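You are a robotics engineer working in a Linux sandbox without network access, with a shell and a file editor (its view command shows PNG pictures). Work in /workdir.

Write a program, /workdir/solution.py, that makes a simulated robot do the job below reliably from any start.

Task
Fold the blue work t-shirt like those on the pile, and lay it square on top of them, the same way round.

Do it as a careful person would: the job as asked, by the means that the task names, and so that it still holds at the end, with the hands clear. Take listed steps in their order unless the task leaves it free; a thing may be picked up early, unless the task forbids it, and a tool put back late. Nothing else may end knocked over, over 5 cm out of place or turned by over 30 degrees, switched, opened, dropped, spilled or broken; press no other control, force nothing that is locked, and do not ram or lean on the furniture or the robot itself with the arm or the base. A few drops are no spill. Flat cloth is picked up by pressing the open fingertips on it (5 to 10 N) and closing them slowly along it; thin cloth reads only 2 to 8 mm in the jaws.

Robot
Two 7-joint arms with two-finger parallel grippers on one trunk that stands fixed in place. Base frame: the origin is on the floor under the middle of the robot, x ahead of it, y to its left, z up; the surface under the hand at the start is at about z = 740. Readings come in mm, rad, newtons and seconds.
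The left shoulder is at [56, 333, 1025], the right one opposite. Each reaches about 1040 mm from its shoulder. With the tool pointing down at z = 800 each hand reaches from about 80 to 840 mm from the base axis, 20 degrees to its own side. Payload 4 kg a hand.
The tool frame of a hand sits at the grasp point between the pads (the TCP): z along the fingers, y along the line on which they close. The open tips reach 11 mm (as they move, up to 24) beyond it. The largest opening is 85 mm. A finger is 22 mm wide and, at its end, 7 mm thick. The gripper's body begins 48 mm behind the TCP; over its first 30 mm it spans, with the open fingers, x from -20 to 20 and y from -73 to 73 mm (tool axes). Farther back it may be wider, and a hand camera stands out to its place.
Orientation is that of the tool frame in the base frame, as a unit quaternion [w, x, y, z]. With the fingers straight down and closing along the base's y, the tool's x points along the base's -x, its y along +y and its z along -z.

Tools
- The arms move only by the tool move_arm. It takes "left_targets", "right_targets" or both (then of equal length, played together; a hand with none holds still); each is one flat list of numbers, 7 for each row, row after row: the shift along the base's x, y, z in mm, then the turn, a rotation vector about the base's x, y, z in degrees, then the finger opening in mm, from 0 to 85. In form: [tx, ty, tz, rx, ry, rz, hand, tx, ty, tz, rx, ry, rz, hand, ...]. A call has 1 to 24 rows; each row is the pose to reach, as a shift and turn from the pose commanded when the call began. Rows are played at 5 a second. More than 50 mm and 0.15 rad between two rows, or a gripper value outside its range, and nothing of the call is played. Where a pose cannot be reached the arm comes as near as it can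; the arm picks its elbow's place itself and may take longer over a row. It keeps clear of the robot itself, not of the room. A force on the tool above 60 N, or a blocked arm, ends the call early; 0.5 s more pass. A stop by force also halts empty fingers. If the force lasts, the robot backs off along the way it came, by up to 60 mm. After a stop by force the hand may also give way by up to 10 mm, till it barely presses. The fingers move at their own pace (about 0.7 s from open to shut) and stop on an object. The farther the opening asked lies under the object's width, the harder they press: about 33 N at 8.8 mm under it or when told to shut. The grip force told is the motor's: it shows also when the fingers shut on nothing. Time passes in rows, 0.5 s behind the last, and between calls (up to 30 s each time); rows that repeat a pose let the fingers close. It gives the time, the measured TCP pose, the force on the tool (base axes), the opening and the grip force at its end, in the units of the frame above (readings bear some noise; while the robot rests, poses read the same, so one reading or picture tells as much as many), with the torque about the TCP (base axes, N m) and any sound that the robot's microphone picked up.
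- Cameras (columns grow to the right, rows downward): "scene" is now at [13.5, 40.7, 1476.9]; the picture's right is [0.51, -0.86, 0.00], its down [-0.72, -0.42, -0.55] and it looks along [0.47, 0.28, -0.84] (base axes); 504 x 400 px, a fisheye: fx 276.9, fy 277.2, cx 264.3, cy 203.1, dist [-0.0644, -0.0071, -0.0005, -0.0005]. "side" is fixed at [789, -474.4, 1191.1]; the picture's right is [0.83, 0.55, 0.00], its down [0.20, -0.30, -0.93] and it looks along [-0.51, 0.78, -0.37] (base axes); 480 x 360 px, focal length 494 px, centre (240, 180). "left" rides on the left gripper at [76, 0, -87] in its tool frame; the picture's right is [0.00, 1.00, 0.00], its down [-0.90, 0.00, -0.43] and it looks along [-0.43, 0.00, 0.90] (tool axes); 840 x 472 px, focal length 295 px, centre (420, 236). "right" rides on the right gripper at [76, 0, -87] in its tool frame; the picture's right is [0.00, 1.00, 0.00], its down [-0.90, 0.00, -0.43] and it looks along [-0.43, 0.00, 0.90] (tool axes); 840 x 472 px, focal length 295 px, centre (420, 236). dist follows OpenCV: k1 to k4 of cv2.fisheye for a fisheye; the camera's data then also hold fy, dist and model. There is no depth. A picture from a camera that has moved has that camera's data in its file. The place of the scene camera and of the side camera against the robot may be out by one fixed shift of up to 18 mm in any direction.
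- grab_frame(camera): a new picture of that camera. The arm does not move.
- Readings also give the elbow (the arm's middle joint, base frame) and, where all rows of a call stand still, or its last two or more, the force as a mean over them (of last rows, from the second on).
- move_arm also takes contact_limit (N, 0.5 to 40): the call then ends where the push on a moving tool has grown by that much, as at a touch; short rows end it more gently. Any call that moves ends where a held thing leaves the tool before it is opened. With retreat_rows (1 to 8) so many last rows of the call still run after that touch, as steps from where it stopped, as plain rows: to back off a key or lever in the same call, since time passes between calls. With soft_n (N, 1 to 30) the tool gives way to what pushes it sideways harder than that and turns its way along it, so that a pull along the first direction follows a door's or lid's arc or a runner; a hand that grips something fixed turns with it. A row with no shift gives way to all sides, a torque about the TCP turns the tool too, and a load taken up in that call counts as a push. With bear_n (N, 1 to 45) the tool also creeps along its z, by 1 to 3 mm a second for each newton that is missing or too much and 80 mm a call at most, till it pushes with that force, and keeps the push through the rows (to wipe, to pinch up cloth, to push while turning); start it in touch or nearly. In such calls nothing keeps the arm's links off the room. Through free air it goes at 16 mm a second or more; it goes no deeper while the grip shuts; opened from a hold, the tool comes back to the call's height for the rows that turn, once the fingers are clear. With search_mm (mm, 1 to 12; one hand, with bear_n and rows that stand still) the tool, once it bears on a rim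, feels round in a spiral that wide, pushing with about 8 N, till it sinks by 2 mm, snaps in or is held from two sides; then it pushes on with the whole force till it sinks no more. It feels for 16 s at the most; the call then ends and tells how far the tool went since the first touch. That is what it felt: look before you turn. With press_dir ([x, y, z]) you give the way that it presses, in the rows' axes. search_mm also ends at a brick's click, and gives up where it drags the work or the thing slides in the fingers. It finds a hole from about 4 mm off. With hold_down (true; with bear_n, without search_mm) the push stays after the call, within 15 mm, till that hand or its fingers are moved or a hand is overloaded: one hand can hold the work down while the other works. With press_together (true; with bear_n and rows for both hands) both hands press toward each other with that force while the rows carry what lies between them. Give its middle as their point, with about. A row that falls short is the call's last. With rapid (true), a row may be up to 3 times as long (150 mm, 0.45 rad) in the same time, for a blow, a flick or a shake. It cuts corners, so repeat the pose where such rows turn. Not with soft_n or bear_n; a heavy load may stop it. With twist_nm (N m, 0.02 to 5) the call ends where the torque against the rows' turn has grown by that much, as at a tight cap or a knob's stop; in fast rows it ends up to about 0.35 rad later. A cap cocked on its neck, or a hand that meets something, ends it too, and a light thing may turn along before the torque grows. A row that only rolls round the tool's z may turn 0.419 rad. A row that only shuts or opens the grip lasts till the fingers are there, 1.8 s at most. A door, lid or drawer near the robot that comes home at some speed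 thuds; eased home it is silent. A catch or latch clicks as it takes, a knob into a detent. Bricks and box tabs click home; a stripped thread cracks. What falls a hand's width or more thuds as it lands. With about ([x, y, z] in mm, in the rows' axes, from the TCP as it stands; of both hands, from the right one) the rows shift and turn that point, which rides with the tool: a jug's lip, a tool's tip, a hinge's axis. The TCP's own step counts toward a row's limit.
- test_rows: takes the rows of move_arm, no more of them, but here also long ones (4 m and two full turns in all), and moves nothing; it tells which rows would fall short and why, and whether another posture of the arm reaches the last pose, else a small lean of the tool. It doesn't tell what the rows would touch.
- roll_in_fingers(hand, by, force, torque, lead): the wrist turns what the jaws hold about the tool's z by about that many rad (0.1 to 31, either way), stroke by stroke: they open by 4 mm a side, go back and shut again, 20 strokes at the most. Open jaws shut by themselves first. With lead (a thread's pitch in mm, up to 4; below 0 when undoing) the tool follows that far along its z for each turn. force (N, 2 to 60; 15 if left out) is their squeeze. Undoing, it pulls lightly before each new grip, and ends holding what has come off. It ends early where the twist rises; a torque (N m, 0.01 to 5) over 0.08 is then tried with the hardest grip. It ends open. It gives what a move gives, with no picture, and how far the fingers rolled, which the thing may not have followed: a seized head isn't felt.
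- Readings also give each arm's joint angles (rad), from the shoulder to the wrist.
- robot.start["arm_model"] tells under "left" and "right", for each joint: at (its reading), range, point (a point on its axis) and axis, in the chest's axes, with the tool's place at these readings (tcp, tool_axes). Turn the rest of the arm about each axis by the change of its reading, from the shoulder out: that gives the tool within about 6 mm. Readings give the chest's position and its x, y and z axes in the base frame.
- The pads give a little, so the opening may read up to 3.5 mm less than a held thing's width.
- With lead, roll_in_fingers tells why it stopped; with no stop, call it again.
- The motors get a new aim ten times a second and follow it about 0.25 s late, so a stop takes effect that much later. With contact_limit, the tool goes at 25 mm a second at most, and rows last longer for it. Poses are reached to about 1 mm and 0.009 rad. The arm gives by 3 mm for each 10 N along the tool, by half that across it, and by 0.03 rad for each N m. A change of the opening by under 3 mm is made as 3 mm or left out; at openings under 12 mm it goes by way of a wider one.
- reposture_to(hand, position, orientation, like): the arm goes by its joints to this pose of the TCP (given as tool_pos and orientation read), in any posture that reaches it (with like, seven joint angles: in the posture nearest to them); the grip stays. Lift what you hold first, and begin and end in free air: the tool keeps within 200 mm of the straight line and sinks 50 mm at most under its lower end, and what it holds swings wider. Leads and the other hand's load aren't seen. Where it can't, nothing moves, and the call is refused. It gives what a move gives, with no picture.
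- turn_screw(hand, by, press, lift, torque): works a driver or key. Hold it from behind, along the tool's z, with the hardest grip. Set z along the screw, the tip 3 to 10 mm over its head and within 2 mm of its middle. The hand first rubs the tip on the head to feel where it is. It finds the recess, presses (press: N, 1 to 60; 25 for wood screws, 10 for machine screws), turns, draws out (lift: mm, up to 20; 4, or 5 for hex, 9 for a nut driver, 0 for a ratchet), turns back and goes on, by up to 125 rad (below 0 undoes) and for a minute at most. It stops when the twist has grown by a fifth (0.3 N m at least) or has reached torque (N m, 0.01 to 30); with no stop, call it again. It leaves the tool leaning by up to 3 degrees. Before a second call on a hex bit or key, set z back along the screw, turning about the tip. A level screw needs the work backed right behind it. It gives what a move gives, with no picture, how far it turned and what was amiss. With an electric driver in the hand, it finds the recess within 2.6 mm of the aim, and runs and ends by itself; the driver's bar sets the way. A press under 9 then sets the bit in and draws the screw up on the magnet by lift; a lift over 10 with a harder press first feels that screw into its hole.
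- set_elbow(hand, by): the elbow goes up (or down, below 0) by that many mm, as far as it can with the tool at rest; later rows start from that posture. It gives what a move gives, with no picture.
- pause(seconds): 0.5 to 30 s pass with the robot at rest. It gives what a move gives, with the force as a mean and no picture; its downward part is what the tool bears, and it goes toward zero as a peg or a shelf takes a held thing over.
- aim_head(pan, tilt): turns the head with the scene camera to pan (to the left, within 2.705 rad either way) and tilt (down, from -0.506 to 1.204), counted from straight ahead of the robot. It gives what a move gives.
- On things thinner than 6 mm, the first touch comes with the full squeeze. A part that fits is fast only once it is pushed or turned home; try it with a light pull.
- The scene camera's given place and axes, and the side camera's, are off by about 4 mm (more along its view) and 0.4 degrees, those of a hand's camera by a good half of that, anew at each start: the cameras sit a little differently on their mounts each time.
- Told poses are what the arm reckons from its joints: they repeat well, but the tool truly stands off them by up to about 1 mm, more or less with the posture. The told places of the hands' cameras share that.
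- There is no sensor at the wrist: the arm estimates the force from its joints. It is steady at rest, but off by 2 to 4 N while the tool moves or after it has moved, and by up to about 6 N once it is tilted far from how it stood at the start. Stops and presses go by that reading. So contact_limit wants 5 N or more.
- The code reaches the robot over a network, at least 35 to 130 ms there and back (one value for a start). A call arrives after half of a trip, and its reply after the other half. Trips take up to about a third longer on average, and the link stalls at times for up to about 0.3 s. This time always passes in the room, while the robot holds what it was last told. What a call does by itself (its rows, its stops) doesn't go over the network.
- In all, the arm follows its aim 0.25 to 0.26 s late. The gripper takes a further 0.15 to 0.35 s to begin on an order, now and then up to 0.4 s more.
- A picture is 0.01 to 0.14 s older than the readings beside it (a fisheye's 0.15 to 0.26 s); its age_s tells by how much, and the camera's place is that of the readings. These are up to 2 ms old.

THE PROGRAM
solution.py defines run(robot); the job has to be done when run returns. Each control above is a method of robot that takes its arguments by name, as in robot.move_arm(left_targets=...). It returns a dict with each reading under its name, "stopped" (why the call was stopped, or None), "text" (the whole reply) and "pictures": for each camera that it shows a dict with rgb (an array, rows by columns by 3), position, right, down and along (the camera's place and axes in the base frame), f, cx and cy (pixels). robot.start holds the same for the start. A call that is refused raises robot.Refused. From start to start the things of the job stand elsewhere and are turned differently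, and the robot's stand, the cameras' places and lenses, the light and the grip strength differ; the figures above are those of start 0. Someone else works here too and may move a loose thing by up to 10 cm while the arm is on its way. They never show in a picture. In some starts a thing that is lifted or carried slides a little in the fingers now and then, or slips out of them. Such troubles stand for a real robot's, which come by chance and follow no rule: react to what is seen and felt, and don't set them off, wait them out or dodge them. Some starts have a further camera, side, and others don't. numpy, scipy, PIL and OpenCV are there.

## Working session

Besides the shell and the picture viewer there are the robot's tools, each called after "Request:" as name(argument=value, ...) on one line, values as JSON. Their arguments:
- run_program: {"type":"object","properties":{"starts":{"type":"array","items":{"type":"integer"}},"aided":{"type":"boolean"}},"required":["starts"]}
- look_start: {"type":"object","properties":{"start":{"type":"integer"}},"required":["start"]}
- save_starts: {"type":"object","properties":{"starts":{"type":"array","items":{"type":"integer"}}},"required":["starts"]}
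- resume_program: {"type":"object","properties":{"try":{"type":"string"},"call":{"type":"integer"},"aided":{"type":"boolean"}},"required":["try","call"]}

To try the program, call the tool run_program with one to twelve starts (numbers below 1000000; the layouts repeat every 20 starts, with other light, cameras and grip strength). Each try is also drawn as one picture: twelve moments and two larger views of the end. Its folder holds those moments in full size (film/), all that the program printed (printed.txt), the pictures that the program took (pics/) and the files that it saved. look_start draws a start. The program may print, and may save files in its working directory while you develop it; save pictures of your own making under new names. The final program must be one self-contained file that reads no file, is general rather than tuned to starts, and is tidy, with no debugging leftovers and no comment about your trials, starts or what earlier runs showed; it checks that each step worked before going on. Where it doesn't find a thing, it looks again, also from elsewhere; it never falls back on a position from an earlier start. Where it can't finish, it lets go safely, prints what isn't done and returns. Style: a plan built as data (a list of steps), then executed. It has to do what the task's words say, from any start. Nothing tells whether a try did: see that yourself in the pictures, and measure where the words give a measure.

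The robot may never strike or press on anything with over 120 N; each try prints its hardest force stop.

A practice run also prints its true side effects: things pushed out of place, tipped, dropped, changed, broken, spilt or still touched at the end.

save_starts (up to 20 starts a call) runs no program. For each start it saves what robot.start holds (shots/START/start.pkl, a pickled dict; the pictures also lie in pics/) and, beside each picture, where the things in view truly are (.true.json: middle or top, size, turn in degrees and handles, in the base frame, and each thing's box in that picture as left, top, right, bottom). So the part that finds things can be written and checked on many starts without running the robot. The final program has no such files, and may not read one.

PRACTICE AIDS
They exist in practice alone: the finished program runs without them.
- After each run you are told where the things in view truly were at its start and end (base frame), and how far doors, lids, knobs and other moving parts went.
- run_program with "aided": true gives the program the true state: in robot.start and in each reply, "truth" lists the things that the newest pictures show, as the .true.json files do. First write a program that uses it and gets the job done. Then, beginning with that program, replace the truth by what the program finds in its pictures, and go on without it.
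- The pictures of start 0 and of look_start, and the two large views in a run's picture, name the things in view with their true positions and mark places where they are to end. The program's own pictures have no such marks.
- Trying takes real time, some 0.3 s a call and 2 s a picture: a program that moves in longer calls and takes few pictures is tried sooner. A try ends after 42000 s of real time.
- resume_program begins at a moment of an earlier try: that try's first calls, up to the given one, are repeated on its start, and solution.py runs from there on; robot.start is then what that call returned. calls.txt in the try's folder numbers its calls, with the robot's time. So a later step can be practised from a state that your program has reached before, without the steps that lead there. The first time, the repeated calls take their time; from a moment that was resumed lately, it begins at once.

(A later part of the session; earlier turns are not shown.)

```bash
cd /workdir && cat src/a_base.py
```

```text
"""Fold the crumpled t-shirt like those on the pile and lay it on top of them.

The shirt is opened by its sleeves, laid out face down by its hem, folded in at
the sides and in half, turned on the table, and carried by its fold to the pile,
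where it comes down face up.

Places are those of the fingertips in the base frame, in mm. Angles are in degrees.
"""
from collections import Counter, namedtuple

import cv2
import numpy as np
from scipy import ndimage, stats
from scipy.spatial.transform import Rotation

HANDS = ("left", "right")
SIDE = {"left": 1, "right": -1}

# The robot.
SHOULDER = {"left": np.array([60.0, 330, 1025]), "right": np.array([60.0, -330, 1025])}
UPPER_ARM, FOREARM, HAND = 421.0, 314.0, 332.0
TIP = 22.0                  # from the TCP to the ends of nearly shut fingers
NEAREST_X = 230.0           # a low hand comes no closer to the trunk than this
EASY_POSTURE = [0, 0.4, 0, 1.4, 0, 1.3, 0]
TOOL_DOWN = Rotation.from_quat([1, 0, 0, 0])
NOMINAL_TABLE = 740.0
DOWN = [0, 0, -1]


class Trouble(Exception):
    """A step did not work. If back_to names an earlier step, the work goes on from there."""

    def __init__(self, why, back_to=None):
        super().__init__(why)
        self.back_to = back_to


class Slipped(Trouble):
    """The cloth left a hand that was to hold it."""


# ------------------------------------------------------------------ geometry

def unit(vector):
    return np.asarray(vector, float) / np.linalg.norm(vector)


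def heading(vector):
    return np.degrees(np.arctan2(vector[1], vector[0]))


def toward(angle):
    return np.array([np.cos(np.radians(angle)), np.sin(np.radians(angle))])


def wrapped(angle):
    return (angle + 180) % 360 - 180


def lifted(place, z):
    return np.array([place[0], place[1], z], float)


class Frame:
    """A place and a heading on the table: u runs along the heading, v to its left."""

    def __init__(self, origin, angle):
        self.origin, self.angle = np.array(origin[:2], float), angle
        self.u, self.v = toward(angle), toward(angle + 90)

    def at(self, u, v=0.0):
        return self.origin + np.multiply.outer(u, self.u) + np.multiply.outer(v, self.v)

    def local(self, points):
        return (np.asarray(points)[..., :2] - self.origin) @ np.c_[self.u, self.v]

    def moved(self, u, v=0.0, turn=0.0):
        return Frame(self.at(u, v), self.angle + turn)

    def part_way(self, other, share):
        return Frame(self.origin + share * (other.origin - self.origin), self.angle + share * (other.angle - self.angle))


def shortening(opening):
    """How far the ends of the fingers fall short of TIP at an opening."""
    return 55 - np.sqrt(57 ** 2 - (opening / 2 - 5) ** 2)


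def bearing(hand, place):
    return heading(np.asarray(place)[:2] - SHOULDER[hand][:2])


def distance(hand, place):
    return np.linalg.norm(np.asarray(place)[:2] - SHOULDER[hand][:2])


def needed_lean(hand, tip):
    """The least lean of the tool, away from the shoulder, that lets the arm reach the tip."""
    lean = np.radians(np.arange(-40, 112, 0.25))
    out = distance(hand, tip) - HAND * np.sin(lean)
    up = tip[2] - SHOULDER[hand][2] + HAND * np.cos(lean)
    span = np.hypot(out, up)
    opening = np.arccos(np.clip((span ** 2 + FOREARM ** 2 - UPPER_ARM ** 2) / (2 * span * FOREARM), -1, 1))
    wrist_bend = np.arctan2(up, out) - opening - lean + np.pi / 2
    cost = (0.05 * np.abs(np.degrees(lean)) + np.maximum(span - 700, 0) + np.maximum(300 - span, 0)
            + 300 * np.maximum(np.abs(wrist_bend) - 1.8, 0))
    return np.degrees(lean[np.argmin(cost)])


def leaning(direction, lean):
    """The turn that swings a hanging tool's tip toward a heading."""
    return Rotation.from_rotvec(np.radians(lean) * lifted(toward(direction - 90), 0))


def natural_pose(hand, tip, yaw):
    """Fingers down, the camera toward yaw, leaning only as far as the reach asks.

    Where a hand comes close in front of the other arm's shoulder, its wrist stays farther out.
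    """
    ahead = np.clip((-SIDE[hand] * tip[1] - 50) / 150, 0, 1) * np.clip(330 - tip[0], 0, 130)
    under_wrist = tip + np.array([ahead, 0, 0])
    return (leaning(180, np.degrees(ahead / HAND)) * leaning(bearing(hand, under_wrist), needed_lean(hand, under_wrist))
            * pitched(yaw, 0))


def pitched(yaw, pitch, tilt=0.0):
    """Pitch swings the tip toward yaw; tilt swings it to the left of that, along the line of closing."""
    angles = np.stack(np.broadcast_arrays(yaw, -pitch, tilt), -1)
    return Rotation.from_euler("ZYX", angles, degrees=True) * TOOL_DOWN


def level_pose(hand, tip, yaw, freedom, tilt=0.0):
    """A pose that reaches the tip with both fingertips at one height but for the tilt, and its yaw."""
    yaws, pitches = (grid.ravel() for grid in np.meshgrid(yaw + np.arange(-freedom, freedom + 1, 3.0),
                                                          np.arange(-60, 61, 1.0)))
    poses = pitched(yaws, pitches, tilt)
    span = np.linalg.norm(tip - poses.apply([0, 0, HAND]) - SHOULDER[hand], axis=-1)
    cost = (np.abs(pitches) + np.maximum(np.abs(pitches) - 25, 0) + 0.4 * np.abs(yaws - yaw)
            + 10 * np.maximum(span - 712, 0) + 10 * np.maximum(280 - span, 0))
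    best = np.argmin(cost)
    return poses[best], yaws[best]


# -------------------------------------------------------------------- motion

# A waypoint; what is left out stays. Without a pose the tool takes its natural one.
Way = namedtuple("Way", "tip yaw opening pose", defaults=(None,) * 4)


class Arms:
    """Moves the fingertips through waypoints and keeps track of what they hold."""

    def __init__(self, robot):
        self.robot, self.reading = robot, robot.start
        self.at = {}
        self.holding = set()
        for hand in HANDS:
            tip, pose = self.measured(hand)
            self.at[hand] = Way(tip, heading(pose.apply([1, 0, 0])), min(85.0, self.width(hand)), pose)

    def measured(self, hand):
        w, x, y, z = self.reading[hand + "_orientation"]
        pose = Rotation.from_quat([x, y, z, w])
        return np.array(self.reading[hand + "_tool_pos"], float) + pose.apply([0, 0, TIP]), pose

    def width(self, hand):
        return self.reading[hand + "_grip_width"]

    def squeeze(self, hand):
        return self.reading[hand + "_finger_force"]

    def tip(self, hand):
        return self.at[hand].tip

    def shifted(self, hand, shift):
        return Way(self.tip(hand) + shift, pose=self.at[hand].pose)

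    def raised(self, hand, by):
        return Way(self.tip(hand) + [0, 0, by])

    def _take_measured(self, hand):
        tip, pose = self.measured(hand)
        self.at[hand] = self.at[hand]._replace(tip=tip, pose=pose)

    @staticmethod
    def _leg(hand, start, way):
        """The way from one waypoint to the next, as a function of the share that is done."""
        tip, yaw, opening = (old if new is None else new for old, new in zip(start[:3], way[:3]))
        first = (start.pose * natural_pose(hand, start.tip, start.yaw).inv()).as_rotvec()
        last = np.zeros(3) if way.pose is None else (way.pose * natural_pose(hand, tip, yaw).inv()).as_rotvec()

        def at(share):
            now = [old + share * (new - old) for old, new in zip(start[:3], (np.asarray(tip, float), yaw, opening))]
            extra = Rotation.from_rotvec((1 - share) * first + share * last)
            return Way(*now, extra * natural_pose(hand, now[0], now[1]))
        return at

    def _rows(self, ways, step):
        """Cuts the hands' ways into rows of equal number, none longer than step."""
        rows = {hand: [self.at[hand]] for hand in ways}
        shares = np.linspace(0, 1, 25)
        for i in range(max(map(len, ways.values()))):
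            legs = {hand: self._leg(hand, rows[hand][-1], way[min(i, len(way) - 1)]) for hand, way in ways.items()}
            effort = np.full(len(shares) - 1, 1e-6)
            for leg in legs.values():
                points = [leg(share) for share in shares]
                poses = Rotation.concatenate([point.pose for point in points])
                tcps = np.array([point.tip for point in points]) - poses.apply([0, 0, TIP])
                effort = np.max([effort, (poses[1:] * poses[:-1].inv()).magnitude() / 0.13,
                                 np.linalg.norm(np.diff(tcps, axis=0), axis=1) / step], axis=0)
            done = np.r_[0, np.cumsum(effort)]
            count = max(1, int(np.ceil(done[-1] - 1e-3)))
            for share in np.interp(np.arange(1, count + 1) / count * done[-1], done, shares):
                for hand, leg in legs.items():
                    rows[hand].append(leg(share))
        return {hand: way[1:] for hand, way in rows.items()}

    def _play(self, rows, **options):
        for hand, ways in rows.items():
            now = self.at[hand]
            origin = now.tip - now.pose.apply([0, 0, TIP])
            numbers = [np.r_[way.tip - way.pose.apply([0, 0, TIP]) - origin,
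                             (way.pose * now.pose.inv()).as_rotvec(degrees=True),
                             np.clip(way.opening, 0, 85)] for way in ways]
            options[hand + "_targets"] = np.round(numbers, 3).ravel().tolist()
        self.reading = self.robot.move_arm(**options)
        stopped, missed = self.reading["stopped"], 0.0
        for hand, ways in rows.items():
            self.at[hand] = ways[-1]
            off = np.linalg.norm(self.measured(hand)[0] - ways[-1].tip)
            if stopped or "bear_n" in options or off > 12:
                self._take_measured(hand)
            missed = max(missed, off)
        lost = {hand for hand in self.holding if self.width(hand) < 0.4}
        if lost:
            self.holding -= lost
            raise Slipped("the cloth slipped from the %s hand" % " and the ".join(sorted(lost)))
        if "contact_limit" not in options and (stopped or missed > 40):
            raise Trouble("an arm did not get through (%s)" % (stopped or "%.0f mm short" % missed))
        return bool(stopped)

    def move(self, ways, step=45.0, rest=0, **options):
        """Plays the hands' waypoints together. Tells whether a touch ended the move."""
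        rows = self._rows({hand: way if isinstance(way, list) else [way] for hand, way in ways.items()}, step)
        rows = {hand: way + way[-1:] * rest for hand, way in rows.items()}
        return any(self._play({hand: way[i:i + 24] for hand, way in rows.items()}, **options)
                   for i in range(0, max(map(len, rows.values())), 24))

    def set_fingers(self, hands, opening, **options):
        if opening > 0:
            self.holding -= set(hands)
        self._play({hand: [self.at[hand]._replace(opening=opening)] for hand in hands}, **options)

    def press(self, hands, force):
        """Lets fingertips that are close over a surface sink till they bear on it."""
        self._play({hand: [self.at[hand]] * 3 for hand in hands}, bear_n=force, press_dir=DOWN)

    def shut_slowly(self, hands, force):
        """Shuts the pressing fingers along the surface; the hand rises as they grow longer."""
        rows = {}
        for hand in hands:
            now = self.at[hand]
            rows[hand] = [now._replace(opening=opening, tip=now.tip + [0, 0, shortening(now.opening) - shortening(opening)])
                          for opening in now.opening * np.array([0.8, 0.6, 0.4, 0.2, 0, 0])]
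        self._play(rows, bear_n=force, press_dir=DOWN)
        if any(self.width(hand) > 11 for hand in hands):
            self._play({hand: [self.at[hand]] * 2 for hand in hands}, bear_n=force, press_dir=DOWN)

    def touch_down(self, hand, lowest):
        """Lowers the hand till it touches. Tells whether it did."""
        return self.move({hand: self.shifted(hand, [0, 0, lowest - self.tip(hand)[2]])}, step=10, contact_limit=5)

    def unwind(self, hand, way):
        """Brings an empty hand to a waypoint by its joints, into an easy posture."""
        pose = natural_pose(hand, way.tip, way.yaw) if way.pose is None else way.pose
        x, y, z, w = pose.as_quat().tolist()
        self.reading = self.robot.reposture_to(hand=hand, position=(way.tip - pose.apply([0, 0, TIP])).tolist(),
                                               orientation=[w, x, y, z], like=EASY_POSTURE)
        self.at[hand] = self.at[hand]._replace(yaw=way.yaw)
        self._take_measured(hand)

    def is_wound_up(self, hand):
        joints = self.reading[hand + "_joint angles"]
        return max(abs(joints[0]), abs(joints[2]), abs(joints[4])) > 2 or joints[1] < -0.6

    def picture(self, camera):
        return self.robot.grab_frame(camera=camera)["pictures"][camera]


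def parked(hand):
    return Way(lifted(SHOULDER[hand][:2] + 430 * toward(40 * SIDE[hand]), 1100), 0)


def looking(y, pitch):
    """The right hand high over the table, with its camera facing down."""
    pose = pitched(0, pitch)
    wrist = SHOULDER["right"] + [260, np.clip(y - SHOULDER["right"][1], -400, 400), 505]
    return Way(wrist + pose.apply([0, 0, HAND]), 0, 85, pose)
```

```bash
cd /workdir && cat src/b_vision.py
```

```text
# -------------------------------------------------------------------- vision

CELL = 2.0
GRID = np.stack(np.meshgrid(np.arange(100, 1100, CELL), np.arange(-1200, 1000, CELL), indexing="ij"), -1)
LAST_FREE_ROW = 280         # below this row of a hand's picture come its fingers


def cell_of(points):
    cells = np.round((np.asarray(points)[..., :2] - GRID[0, 0]) / CELL).astype(int)
    return tuple(np.moveaxis(np.clip(cells, 0, np.array(GRID.shape[:2]) - 1), -1, 0))


def filled(polygon):
    mask = np.zeros(GRID.shape[:2], np.uint8)
    return cv2.fillPoly(mask, [np.int32(np.stack(cell_of(polygon)[::-1], -1))], 1) > 0


def grown(mask, by):
    return ndimage.distance_transform_edt(~mask) * CELL <= by


def blobs(mask, least_area):
    """The connected parts of a mask, the largest first."""
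    labels, _ = ndimage.label(mask)
    areas = np.bincount(labels.ravel())[1:] * CELL ** 2
    return [labels == i + 1 for i in np.argsort(-areas) if areas[i] >= least_area]


class TopView:
    """Pictures laid flat on one level and joined into a map."""

    def __init__(self, pictures, level):
        self.eyes = np.array([picture["position"] for picture in pictures], float)
        self.level = level
        self.rgb = np.zeros(GRID.shape[:2] + (3,), np.float32)
        best = np.zeros(GRID.shape[:2])
        for picture in pictures:
            rays = np.dstack([GRID, np.full(best.shape, level)]) - picture["position"]
            depth = np.maximum(rays @ picture["along"], 1)
            column = picture["cx"] + picture["f"] * (rays @ picture["right"]) / depth
            row = picture["cy"] + picture["f"] * (rays @ picture["down"]) / depth
            rgb = np.float32(picture["rgb"])
            margin = np.min([column, rgb.shape[1] - 1 - column, row, LAST_FREE_ROW - row], axis=0)
            better = margin > best
            self.rgb[better] = cv2.remap(rgb, np.float32(column), np.float32(row), cv2.INTER_LINEAR)[better]
            best = np.maximum(best, margin)
        self.seen = best > 0
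        red, green, blue = np.moveaxis(self.rgb, -1, 0)
        self.warmth = (red - blue) / (red + blue + 20)
        dye = ndimage.binary_opening((self.warmth < -0.12) & (blue > green))
        self.cloth = ndimage.binary_fill_holes(dye)
        self.logo = self.cloth & ~dye & (green > 1.5 * np.median(green[dye] if dye.any() else 0))

    def hidden_by(self, corners, top):
        """What a block with these corners, standing on the map's level, covers in it."""
        tops = [eye[:2] + (corners - eye[:2]) * (eye[2] - self.level) / (eye[2] - top) for eye in self.eyes]
        return filled(cv2.convexHull(np.float32(np.vstack([corners, *tops])))[:, 0])

    def surface_around(self, mask):
        """The stretch of bare top, of one colour, that a thing lies on, with the thing."""
        ring = grown(mask, 40) & ~grown(self.cloth, 10) & self.seen
        hue = self.rgb[..., 0] / (self.rgb[..., 1] + 10)
        alike = self.seen
        for colour, spread in ((self.warmth, 0.07), (hue, 0.12)):
            alike = alike & (np.abs(colour - np.median(colour[ring])) < spread)
        top = blobs(ndimage.binary_opening(alike | grown(mask, 20), iterations=3), 0)[0]
        return ~np.any(blobs(~top, 2500), axis=0)


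Box = namedtuple("Box", "frame length width")


class Shape:
    """A piece of cloth as seen from above."""

    def __init__(self, mask):
        self.mask, self.points = mask, GRID[mask]
        self.centre = self.points.mean(axis=0)
        self.depth = ndimage.distance_transform_edt(mask) * CELL

    def farthest(self, angle, inset=0.0):
        """The point farthest along a heading of those that lie at least inset inside."""
        points = GRID[self.depth > inset]
        along = points @ toward(angle)
        return points[along > along.max() - CELL].mean(axis=0)

    def reach(self, origins, direction):
        """How far the cloth goes on from each origin in a direction."""
        inside = self.mask[cell_of(np.asarray(origins)[..., None, :] + np.outer(np.arange(800), direction))]
        return np.argmin(inside, axis=-1).astype(float)

    def corners(self, angle, inset=0.0):
        """The left and the right corner, as seen along a heading, of the end that lies the other way."""
        for _ in range(2):
            left, right = self.farthest(angle + 135), self.farthest(angle - 135)
            angle = heading(left - right) - 90
        return self.farthest(angle + 135, inset), self.farthest(angle - 135, inset)

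    def spine(self):
        """The line of symmetry of a shirt that lies with its collar away: a frame at the collar, and the length."""
        frame, along = Frame(self.centre, 0), np.arange(-340, 341, 10.0)
        for _ in range(3):
            left, right = (self.reach(frame.at(along), side * frame.v) for side in (1, -1))
            back, front = (np.median(self.reach(frame.at(0, [-60, 0, 60]), side * frame.u)) for side in (-1, 1))
            rows = (along > 50 - back) & (along < front - 70)
            slope, offset = stats.siegelslopes((left - right)[rows] / 2, along[rows])[:2]
            frame = frame.moved(0, offset, np.degrees(slope))
        top = self.reach(frame.at(0, np.arange(-100, 101, 5.0)), frame.u).max()
        return frame.moved(top), top + back

    def box(self, frame):
        """The rectangle of a folded shirt around a rough frame; it takes in the collar's tips."""
        along = np.arange(-100, 101, 10.0)
        for _ in range(3):
            left, right = (self.reach(frame.at(along), side * frame.v) for side in (1, -1))
            front, back = (self.reach(frame.at(0, along), side * frame.u) for side in (1, -1))
            slope = np.mean([np.median(edge[10:] - edge[:-10]) for edge in (left, -right, back)]) / 100
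            front, back, left, right = front.max(), np.median(back), np.median(left), np.median(right)
            frame = Frame(frame.at((front - back) / 2, (left - right) / 2), frame.angle + np.degrees(slope))
        return Box(frame, front + back, left + right)
```

```bash
cd /workdir && cat src/c_steps.py
```

```text
# ------------------------------------------------------------------ handwork

Grip = namedtuple("Grip", "place yaw tilt", defaults=(0.0,))


class Job:
    """What is known of the table, and the moves that the steps are made of."""

    def __init__(self, robot):
        self.arms = Arms(robot)
        self.table = NOMINAL_TABLE
        self.open_x = 500.0         # hands move sideways only nearer than this
        self.near = self.far = self.left = self.right = self.middle = self.room = None
        self.pile = self.pile_home = self.pile_top = None
        self.view = self.shirt = None
        self.heading = 0.0          # from the shirt's hem or fold toward its collar

    def way_out(self, hand):
        x, y, z = self.arms.tip(hand)
        ways = [Way(np.array([x, y, max(z, self.table + 120)]))]
        return ways + [Way(np.array([self.open_x, y, max(z, self.table + 220)]))] * int(x > self.open_x)

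    def way_in(self, hand, place, yaw, opening):
        ways = self.way_out(hand)
        if np.linalg.norm(self.arms.tip(hand)[:2] - place) < 200:
            ways = ways[:1]
        elif place[0] > self.open_x:
            ways.append(Way(np.array([self.open_x, place[1], self.table + 220]), yaw, opening))
        return ways + [Way(lifted(place, self.table + 120), yaw, opening)]

    def take_pictures(self, y):
        """Two pictures from high over the table, of its near and of its far half."""
        arms, pictures = self.arms, []
        ends = {"left": parked("left"), "right": looking(y, 10)}
        arms.move({hand: self.way_out(hand) + [end] for hand, end in ends.items()})
        for hand, end in ends.items():
            if arms.is_wound_up(hand):
                arms.unwind(hand, end)
        pictures.append(arms.picture("right"))
        arms.move({"right": looking(y, 28)})
        return pictures + [arms.picture("right")]

    def see_shirt(self):
        for y in self.middle + np.array([-60, -260, 140]):
            view = TopView(self.take_pictures(y), self.table + 5)
            frame, length, width = self.pile
            corners = frame.at(np.array([-1, -1, 1, 1]) * (length / 2 + 12) + 6,
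                               np.array([-1, 1, 1, -1]) * (width / 2 + 10))
            found = blobs(view.cloth & ~view.hidden_by(corners, self.pile_top), 15000)
            if found:
                self.view, self.shirt = view, Shape(found[0])
                return self.shirt
        raise Trouble("the shirt is not to be seen")

    def see_pile(self, frame, top):
        """The outline of the pile around a rough frame."""
        for y in frame.origin[1] + np.array([0, 80]):
            view = TopView(self.take_pictures(y), top - 10)
            for mask in blobs(view.cloth, 50000):
                if mask[cell_of(frame.origin)]:
                    self.view = view
                    return Shape(mask).box(frame)
        raise Trouble("the pile is not to be seen")

    def is_unmoved(self, hand, place):
        """Whether the hand's camera sees the cloth around a place as it was at the last look."""
        before, now = self.view.cloth, TopView([self.arms.picture(hand)], self.view.level)
        around = (np.linalg.norm(GRID - place, axis=-1) < 55) & now.seen & ~(grown(before, 14) & grown(~before, 14))
        return (before != now.cloth)[around].sum() <= 0.3 * around.sum()

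    def set_down(self, grips, opening, freedom=45, thickness=0.0, force=7, check=True):
        """Brings the open fingertips down on places and presses them on."""
        arms, ends = self.arms, {}
        for hand, grip in grips.items():
            tip = lifted(grip.place, self.table + thickness + 7 - shortening(opening))
            pose, yaw = (level_pose(hand, tip, grip.yaw, freedom, grip.tilt) if freedom
                         else (natural_pose(hand, tip, grip.yaw), grip.yaw))
            sag = np.abs(pose.as_matrix()[2, :2]) @ [11, opening / 2 + 3]
            ends[hand] = Way(tip + [0, 0, sag], yaw, opening, pose)
        arms.move({hand: self.way_in(hand, end.tip[:2], end.yaw, opening) for hand, end in ends.items()})
        if check and not all(self.is_unmoved(hand, grip.place) for hand, grip in grips.items()):
            raise Trouble("the shirt has been moved")
        arms.move({hand: [end._replace(tip=end.tip + [0, 0, 25]), end] for hand, end in ends.items()})
        arms.press(grips, force)

    def feel_height(self, place, about):
        arms = self.arms
        arms.move({"right": self.way_in("right", place, 0, 36) + [Way(lifted(place, about + 22))]})
        if not arms.touch_down("right", self.table - 30):
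            raise Trouble("the hand found nothing under it")
        arms.press(["right"], 5)
        return arms.tip("right")[2]

    def take_hold(self, hands):
        """Notes which of the shut hands have cloth in them, and gives the others."""
        empty = [hand for hand in hands if self.arms.width(hand) < (1.2 if self.arms.squeeze(hand) > 12 else 2.0)]
        self.arms.holding |= set(hands) - set(empty)
        return empty

    def pinch(self, grips, opening=38, freedom=45):
        """Presses the open fingertips on the cloth and closes them along it."""
        for attempt in range(3):
            self.set_down(grips, opening + 12 * attempt, freedom, check=attempt == 0)
            self.arms.sweep_shut({hand: np.zeros(2) for hand in grips}, 7)
            empty = self.take_hold(grips)
            if not empty:
                return
            self.arms.set_fingers(empty, opening)
            grips = {hand: Grip(grips[hand].place + 9 * unit(self.shirt.centre - grips[hand].place), grips[hand].yaw)
                     for hand in empty}
        raise Trouble("the cloth did not come into the fingers")

    def release(self, hands, opening=34, brush=(0, 0), aside=(0, 0)):
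        """Opens the fingers, brushes along the cloth, rises and steps aside."""
        self.arms.set_fingers(hands, opening)
        self.arms.move({hand: [Way(self.arms.tip(hand) + lifted(shift, z)) for shift, z in
                               ((brush, 0), (brush, 85), (aside, 120))] for hand in hands})

    def carry(self, path, half, yaws=None, **options):
        """Moves both hands, side by side and half apart from its middle, along (frame, z) pairs."""
        self.arms.move({hand: [Way(lifted(frame.at(0, SIDE[hand] * half), z), yaws and frame.angle + yaws[hand])
                               for frame, z in path] for hand in HANDS}, **options)

    def fold_over(self, targets, height=20, **leaving):
        """Takes what the hands hold over in an arch to the targets, and lets go."""
        ways = {}
        for hand, target in targets.items():
            start, end = self.arms.tip(hand), lifted(target, self.table + height)
            rise = np.array([0, 0, 8 + 0.38 * np.linalg.norm(end - start)])
            ways[hand] = [Way(start + share * (end - start) + up * rise)
                          for share, up in ((0.1, 0.32), (0.5, 1), (0.88, 0.36), (1, 0))]
        self.arms.move(ways, step=32)
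        self.release(targets, **leaving)

    def slide(self, grips, start, end, opening):
        """Presses the fingertips on the cloth and slides it from one frame to another."""
        arms = self.arms
        self.set_down(grips, opening, freedom=0, thickness=5, force=5)
        frames = [start.part_way(end, share) for share in np.linspace(0, 1, 7)[1:]]
        arms.move({hand: [Way(lifted(frame.at(*start.local(grip.place)), arms.tip(hand)[2]),
                              grip.yaw + frame.angle - start.angle) for frame in frames]
                   for hand, grip in grips.items()}, step=28, bear_n=5, press_dir=DOWN)
        arms.move({hand: arms.raised(hand, 90) for hand in grips})

    def push_pile(self, shift):
        """Pushes the pile that far to its left (or right) with the sides of the open fingers."""
        arms, side = self.arms, np.sign(shift)
        frame, _, width = self.pile

        def beside(v):
            tip = lifted(frame.at(0, v), self.table - 2)
            return Way(tip, frame.angle - 90, 85, level_pose("right", tip, frame.angle - 90, 0)[0])
        start = -side * (width / 2 + 20)
        overhang = -side * beside(start).pose.apply([0, 0, 1])[:2] @ frame.v
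        entry = beside(start - side * 50 * max(overhang, 0))
        arms.move({"right": self.way_in("right", entry.tip[:2], entry.yaw, 85)
                   + [entry._replace(tip=lifted(entry.tip, self.pile_top + 20))]})
        arms.touch_down("right", self.table - 2)
        if arms.tip("right")[2] > self.table + 8:
            raise Trouble("the fingers did not get down beside the pile")
        arms.move({"right": beside(shift - side * (width / 2 + 11))}, step=14)
        back = lifted(-side * 10 * frame.v, 0)
        arms.move({"right": [arms.shifted("right", back), Way(arms.tip("right") + back + [0, 0, 110])]})
        self.pile = self.see_pile(frame.moved(0, shift), self.pile_top)

    def let_go(self):
        """Lays down what is still held, over the free table, and takes the hands away."""
        arms, held = self.arms, sorted(self.arms.holding)
        arms.holding.clear()
        if held:
            places = {hand: (self.near + 250, self.middle + SIDE[hand] * 130 * (len(held) - 1)) for hand in held}
            arms.move({hand: [Way(lifted(place, max(arms.tip(hand)[2], self.table + 80))),
                              Way(lifted(place, self.table + 60))] for hand, place in places.items()})
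        arms.set_fingers(HANDS, 40)
        arms.move({hand: self.way_out(hand) for hand in HANDS})


# --------------------------------------------------------------------- steps

HANG = 635.0                # from the grips at the hem to the tips of the collar
LONGEST_LAY = 655.0
CORNER_HALF = 130.0
SLEEVE_U = -150.0
OPENING = {"left": [(100, 268, 438), (20, 340, 590), (330, 270, 300), (390, 208, 138), (390, 208, 28)],
           "right": [(100, -152, 438), (20, -230, 550), (350, -260, 250), (440, -265, 150), (455, -265, 80)]}
FOLD = dict(op=46, out=7, tilt=10, press=7, sweep=0, half=100)
RETRIES = 0


def survey(job):
    """Finds the pile by its print, feels the heights, and maps the free table."""
    arms = job.arms
    ahead = (arms.tip("left")[1] + arms.tip("right")[1]) / 2
    arms.unwind("left", parked("left"))
    arms.unwind("right", looking(ahead, 10))
    for y in ahead + np.array([0, -400, 400]):
        view = TopView(job.take_pictures(y), job.table + 30)
        logos = blobs(grown(view.logo, 10), 4000)
        if logos:
            break
    else:
        raise Trouble("the pile is not to be seen")
    rough = Frame(GRID[logos[0]].mean(axis=0), 0)
    job.pile_top = job.feel_height(rough.origin, job.table + 80)
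    job.pile = job.pile_home = job.see_pile(rough, job.pile_top)
    frame, length, width = job.pile
    if not (300 < length < 440 and 220 < width < 340):
        raise Trouble("the pile's outline is not clear")
    job.right = frame.at(np.array([-length / 2, length / 2]), width / 2 + 8)[:, 1].max()
    job.middle = job.right + 330
    heap = job.see_shirt()
    top, rows = Shape(job.view.surface_around(heap.mask)), np.arange(-60, 61, 10.0)
    job.room = top.depth
    job.near, job.far = (heap.centre[0] + way * np.median(top.reach(Frame(heap.centre, 0).at(0, rows), [way, 0]))
                         for way in (-1, 1))
    job.left = job.middle + np.median(top.reach(Frame((job.near, job.middle), 0).at(np.arange(50, 250, 10.0)), [0, 1]))
    job.middle, job.open_x = (job.left + job.right) / 2, job.near + 400
    bare = Shape(top.mask & ~heap.mask & (GRID[..., 0] < job.open_x))
    job.table = job.feel_height(bare.points[np.argmax(bare.depth[bare.mask])], job.table + 10)
    job.see_shirt()


def open_hem(shirt):
    """The grips at the two corners of the hem, if it lies spread toward the robot."""
    left, right = shirt.corners(0)
    frame, width = Frame((left + right) / 2, heading(left - right) - 90), np.linalg.norm(left - right)
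    edge = shirt.reach(frame.at(90, np.linspace(-0.4, 0.4, 15) * width), -frame.u) - 90
    if 340 < width < 500 and np.abs(edge).max() < 60 and abs(frame.angle) < 30:
        return shirt.corners(0, 18)
    return None


def open_by_sleeves(job):
    """Lifts the heap by its two loose ends and draws it out, so that the hem comes to lie in front."""
    heap = job.shirt
    if open_hem(heap):
        return
    angle = heading(np.subtract(*heap.corners(0))) - 90
    job.pinch({"left": Grip(heap.farthest(angle + 150, 17), 0), "right": Grip(heap.farthest(angle - 125, 11), 0)}, 40)
    origin = np.array([job.near, job.middle, job.table])
    job.arms.move({hand: [job.arms.raised(hand, 180)] + [Way(origin + point) for point in path[:2]]
                   for hand, path in OPENING.items()}, rest=2)
    job.arms.move({hand: [Way(origin + point) for point in path[2:]] for hand, path in OPENING.items()})
    job.release(HANDS, 40)
    if not open_hem(job.see_shirt()):
        raise Trouble("the hem does not lie open")


def landing(job):
    """Where the collar can come down: as far out as the arms reach and the things around allow."""
    u, v = np.array([(0, 270), (-130, 285), (-240, 265), (-290, 235), (-420, 230)], float).T
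    best, best_worth = None, 0
    for x in np.arange(min(job.near + LONGEST_LAY, job.far - 20), job.near + 400, -10):
        for y in job.middle + np.arange(-160, 41, 5):
            frame = Frame((x, y), heading((HANG, min(y - job.right - 255, 0))))
            gap = job.room[cell_of(frame.at(np.r_[u, u], np.r_[v, -v]))].min()
            reached = all(distance(hand, frame.at(0, SIDE[hand] * 200)) < 950 for hand in HANDS)
            worth = x + 2 * min(gap, 35) - 0.01 * abs(y - job.middle)
            if reached and gap > 0 and worth > best_worth:
                best, best_worth = frame, worth
    if best is None:
        raise Trouble("there is no room to lay out the shirt")
    return best


def body(job):
    """The frame of the laid-out shirt, from the middle of its collar, and its length."""
    shirt = job.shirt
    hem, collar = np.mean(shirt.corners(0), axis=0), shirt.collar(0)
    if collar is None:
        rough = Frame(hem, heading(shirt.centre - hem))
        u, v = rough.local(shirt.points).T
        top = u[np.abs(v) < 120].max()
        collar = rough.at(top, v[np.abs(u - top + 110) < 40].mean())
    return Frame(collar, heading(collar - hem)), np.linalg.norm(collar - hem)


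def lay_face_down(job):
    """Lifts the shirt by its hem and lays it toward the robot, collar first."""
    corners = open_hem(job.shirt)
    if not corners:
        raise Trouble("the hem does not lie open", back_to=open_by_sleeves)
    job.pinch({hand: Grip(corner, -50 * SIDE[hand]) for hand, corner in zip(HANDS, corners)})
    half = np.clip(np.linalg.norm(np.subtract(*corners)) / 2, 195, 206)
    start, land = Frame(np.mean(corners, axis=0), heading(np.subtract(*corners)) - 90), landing(job)
    job.carry([(start.part_way(land, share), job.table + z) for share, z in ((0.28, 240), (0.7, 575), (1, HANG + 50))],
              half, rest=5)
    end = (max(job.near + 30, NEAREST_X) - land.origin[0]) / land.u[0]
    pleat = (HANG + end) / 2
    path = [(-5, HANG + 12), (end + 100, 115), (end, 15)]
    if pleat > 15:
        path[1:2] = [(-305 - pleat, HANG - 290 - pleat), (-305, HANG - 290 - 2 * pleat)]
    job.carry([(land.moved(u), job.table + z) for u, z in path], half, step=38)
    job.release(HANDS)
    shirt = job.see_shirt()
    if (job.view.logo & shirt.mask).sum() * CELL ** 2 > 1000:
        raise Trouble("the shirt lies face up")


def fold_in(job, frame, grips, half):
    """Pinches both sides at once and folds them in, one after the other, at half from the middle."""
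    job.pinch(grips)
    for hand, grip in grips.items():
        u, v = frame.local(grip.place)
        job.fold_over({hand: frame.at(u, np.sign(v) * (2 * half + 13) - v)}, aside=SIDE[hand] * 150 * frame.v)


def fold_sleeves(job):
    frame, _ = body(job)
    grips = {}
    for hand in HANDS:
        places = GRID[(job.shirt.depth > 22) & (job.room > 60)]
        u, v = frame.local(places).T
        grips[hand] = Grip(places[np.argmax(SIDE[hand] * v - (u - SLEEVE_U) ** 2 / 150)], -20 * SIDE[hand])
    fold_in(job, frame, grips, job.pile.width / 2 + 10)
    job.see_shirt()


def stretch_out(job):
    """Slides the shoulders away till the body lies straight."""
    frame, length = body(job)
    by = min(HANG + 25 - length, job.far - 15 - frame.origin[0])
    if by < 35:
        return
    hand = min(HANDS, key=lambda hand: distance(hand, frame.at(by - 70)))
    job.slide({hand: Grip(frame.at(-70), bearing(hand, frame.at(by - 70)))}, frame, frame.moved(by), 85)
    job.see_shirt()


def fold_corners(job):
    frame, _ = body(job)
    corners = job.shirt.corners(frame.angle, 20)
    fold_in(job, frame, {hand: Grip(corner, -20 * SIDE[hand]) for hand, corner in zip(HANDS, corners)}, CORNER_HALF)
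    job.see_shirt()


def straighten_sides(job):
    """Draws in the sides where they still bulge."""
    for _ in range(3):
        frame, length = body(job)
        along = np.arange(35 - length, -70, 5.0)
        wanted = np.interp(along, [-length, -job.pile.length], [job.pile.width / 2 - 2, job.pile.width / 2 + 6])
        grips, targets = {}, {}
        for hand in HANDS:
            edge = ndimage.uniform_filter1d(job.shirt.reach(frame.at(along), SIDE[hand] * frame.v), 5)
            excess = edge - wanted
            worst = np.argmax(ndimage.gaussian_filter1d(excess, 4))
            if excess[worst] > 12:
                grips[hand] = Grip(frame.at(along[worst], SIDE[hand] * (edge[worst] - 22)), -20 * SIDE[hand])
                targets[hand] = grips[hand].place - SIDE[hand] * (2 * excess[worst] + 10) * frame.v
        if not grips:
            return
        job.pinch(grips)
        for hand in grips:
            job.fold_over({hand: targets[hand]}, aside=SIDE[hand] * 120 * frame.v)
        job.see_shirt()


def fold_in_half(job):
    """Draws the hem taut toward the robot and folds it up below the collar."""
    frame, length = body(job)
    corners = [corner - 8 * frame.u for corner in job.shirt.corners(frame.angle, 22)]
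    job.pinch({hand: Grip(corner, frame.angle - 90) for hand, corner in zip(HANDS, corners)}, freedom=15)
    held = frame.local(np.array(corners))
    drag = np.clip(min(corner[0] for corner in corners) - NEAREST_X, 0, 100)
    frame = frame.moved(-drag)
    job.arms.move({hand: Way(lifted(frame.at(*place), job.table + 14)) for hand, place in zip(HANDS, held)}, step=28)
    fold = job.pile.length - 5
    job.fold_over({hand: frame.at(-2 * fold - u - 17, v) for hand, (u, v) in zip(HANDS, held)}, height=26,
                  brush=45 * frame.u, aside=45 * frame.u)
    job.heading = frame.angle
    job.see_shirt()


def pack(job):
    return job.shirt.box(Frame(job.shirt.centre, job.heading))


def pile_shift(job):
    """How far the pile has to come to the left for both hands to reach over its far end."""
    frame, length, width = job.pile
    return next(shift for shift in np.arange(0, 600, 10.0)
                if distance("left", frame.at(length / 2 + 25, shift + width / 2 - 28)) < 1005)


def turn_round(job):
    """Turns the folded shirt on the table, a quarter at a time, till its collar lies toward the robot."""
    y = min(job.right + max(255, pile_shift(job) + 215), job.left - 255)
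    for goal, left, right in ((Frame((job.near + 250, y), -90), (-115, 90), (95, -90)),
                              (Frame((job.near + 170, y), -180), (-115, -90), (95, 90))):
        if job.heading > goal.angle + 20:
            frame = pack(job).frame
            job.slide({"left": Grip(frame.at(*left), 45), "right": Grip(frame.at(*right), 45)}, frame, goal, 40)
            job.heading = goal.angle
            job.see_shirt()


def bring_pile_near(job):
    shift = pile_shift(job)
    if shift > 0:
        job.push_pile(shift + 10)
        job.see_shirt()


def take_fold(job):
    """Takes the fold with both hands. Gives the frame between them, facing away from the collar, and the hang."""
    arms, (frame, length, _) = job.arms, pack(job)
    fold, todo, o = frame.moved(-length / 2, turn=180), HANDS, FOLD
    print("pack", frame.origin, frame.angle, length, _)
    for attempt in range(3):
        opening, grips = min(o["op"] + 12 * attempt, 85), {}
        for hand in todo:
            v = SIDE[hand] * o["half"]
            edge = job.shirt.reach(fold.at(-80, v), fold.u) - 80
            grips[hand] = Grip(fold.at(edge + o["out"] - opening / 2, v), fold.angle - 90, -o["tilt"])
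        job.set_down(grips, opening, 6, 3 if o["tilt"] else 7, o["press"], check=attempt == 0)
        arms.sweep_shut({hand: -o["sweep"] * (opening / 2 - 3) * fold.u for hand in todo}, o["press"])
        job.take_hold(todo)
        todo = [hand for hand in todo if arms.width(hand) < 3.2]
        if not todo or attempt == 2:
            break
        arms.set_fingers(todo, 40)
    u = np.mean([fold.local(arms.tip(hand))[0] for hand in HANDS])
    return fold.moved(u), length - 14


def lay_on_pile(job):
    """Lifts the folded shirt by its fold and lays it on the pile, collar first and face up."""
    start, hang = take_fold(job)
    half, yaws = FOLD["half"] + 2, dict.fromkeys(HANDS, -90)
    end = job.pile.frame.moved(7 - hang / 2)
    high = job.pile_top + hang + 34
    over = end.moved(hang + 15)
    job.carry([(start.moved(-10), job.table + 90), (start.moved(-60), job.table + 260), (start.moved(-60), high),
               (over.moved(-10), high), (over, high - 10)], half, yaws, step=40, rest=3)
    job.carry([(over.moved(-3), high - 34), (end.moved(60), job.pile_top + 72), (end, job.pile_top + 15)],
              half, yaws, step=35)
    job.release(HANDS, 40)
    job.pile_top += 20
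    job.pile = job.see_pile(job.pile.frame, job.pile_top)


def put_pile_back(job):
    for _ in range(2):
        off = job.pile.frame.local(job.pile_home.frame.origin)[1]
        if abs(off) > 25:
            job.push_pile(off)


PLAN = [
    ("find the pile, the shirt and the free table", survey),
    ("open the shirt by its sleeves", open_by_sleeves),
    ("lay it out face down", lay_face_down),
    ("fold in the sleeves", fold_sleeves),
    ("stretch it out", stretch_out),
    ("fold in the corners of the hem", fold_corners),
    ("straighten the sides", straighten_sides),
    ("fold it in half", fold_in_half),
    ("turn it round on the table", turn_round),
    ("bring the pile within reach", bring_pile_near),
    ("lay the shirt on the pile", lay_on_pile),
    ("put the pile back in its place", put_pile_back),
]


def run(robot):
    job, setbacks, index, upset = Job(robot), Counter(), 0, False
    steps = [step for _, step in PLAN]
    while index < len(PLAN):
        name, step = PLAN[index]
        print("step:", name)
        try:
            if upset and index > 0:
                job.see_shirt()
            step(job)
            index, upset = index + 1, False
        except (Trouble, robot.Refused) as trouble:
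            print("trouble:", trouble)
            setbacks[name] += 1
            job.let_go()
            if setbacks[name] > RETRIES or sum(setbacks.values()) > 2:
                print("not done:", "; ".join(name for name, _ in PLAN[index:]))
                return
            index, upset = steps.index(getattr(trouble, "back_to", None) or step), True
    print("done")
```

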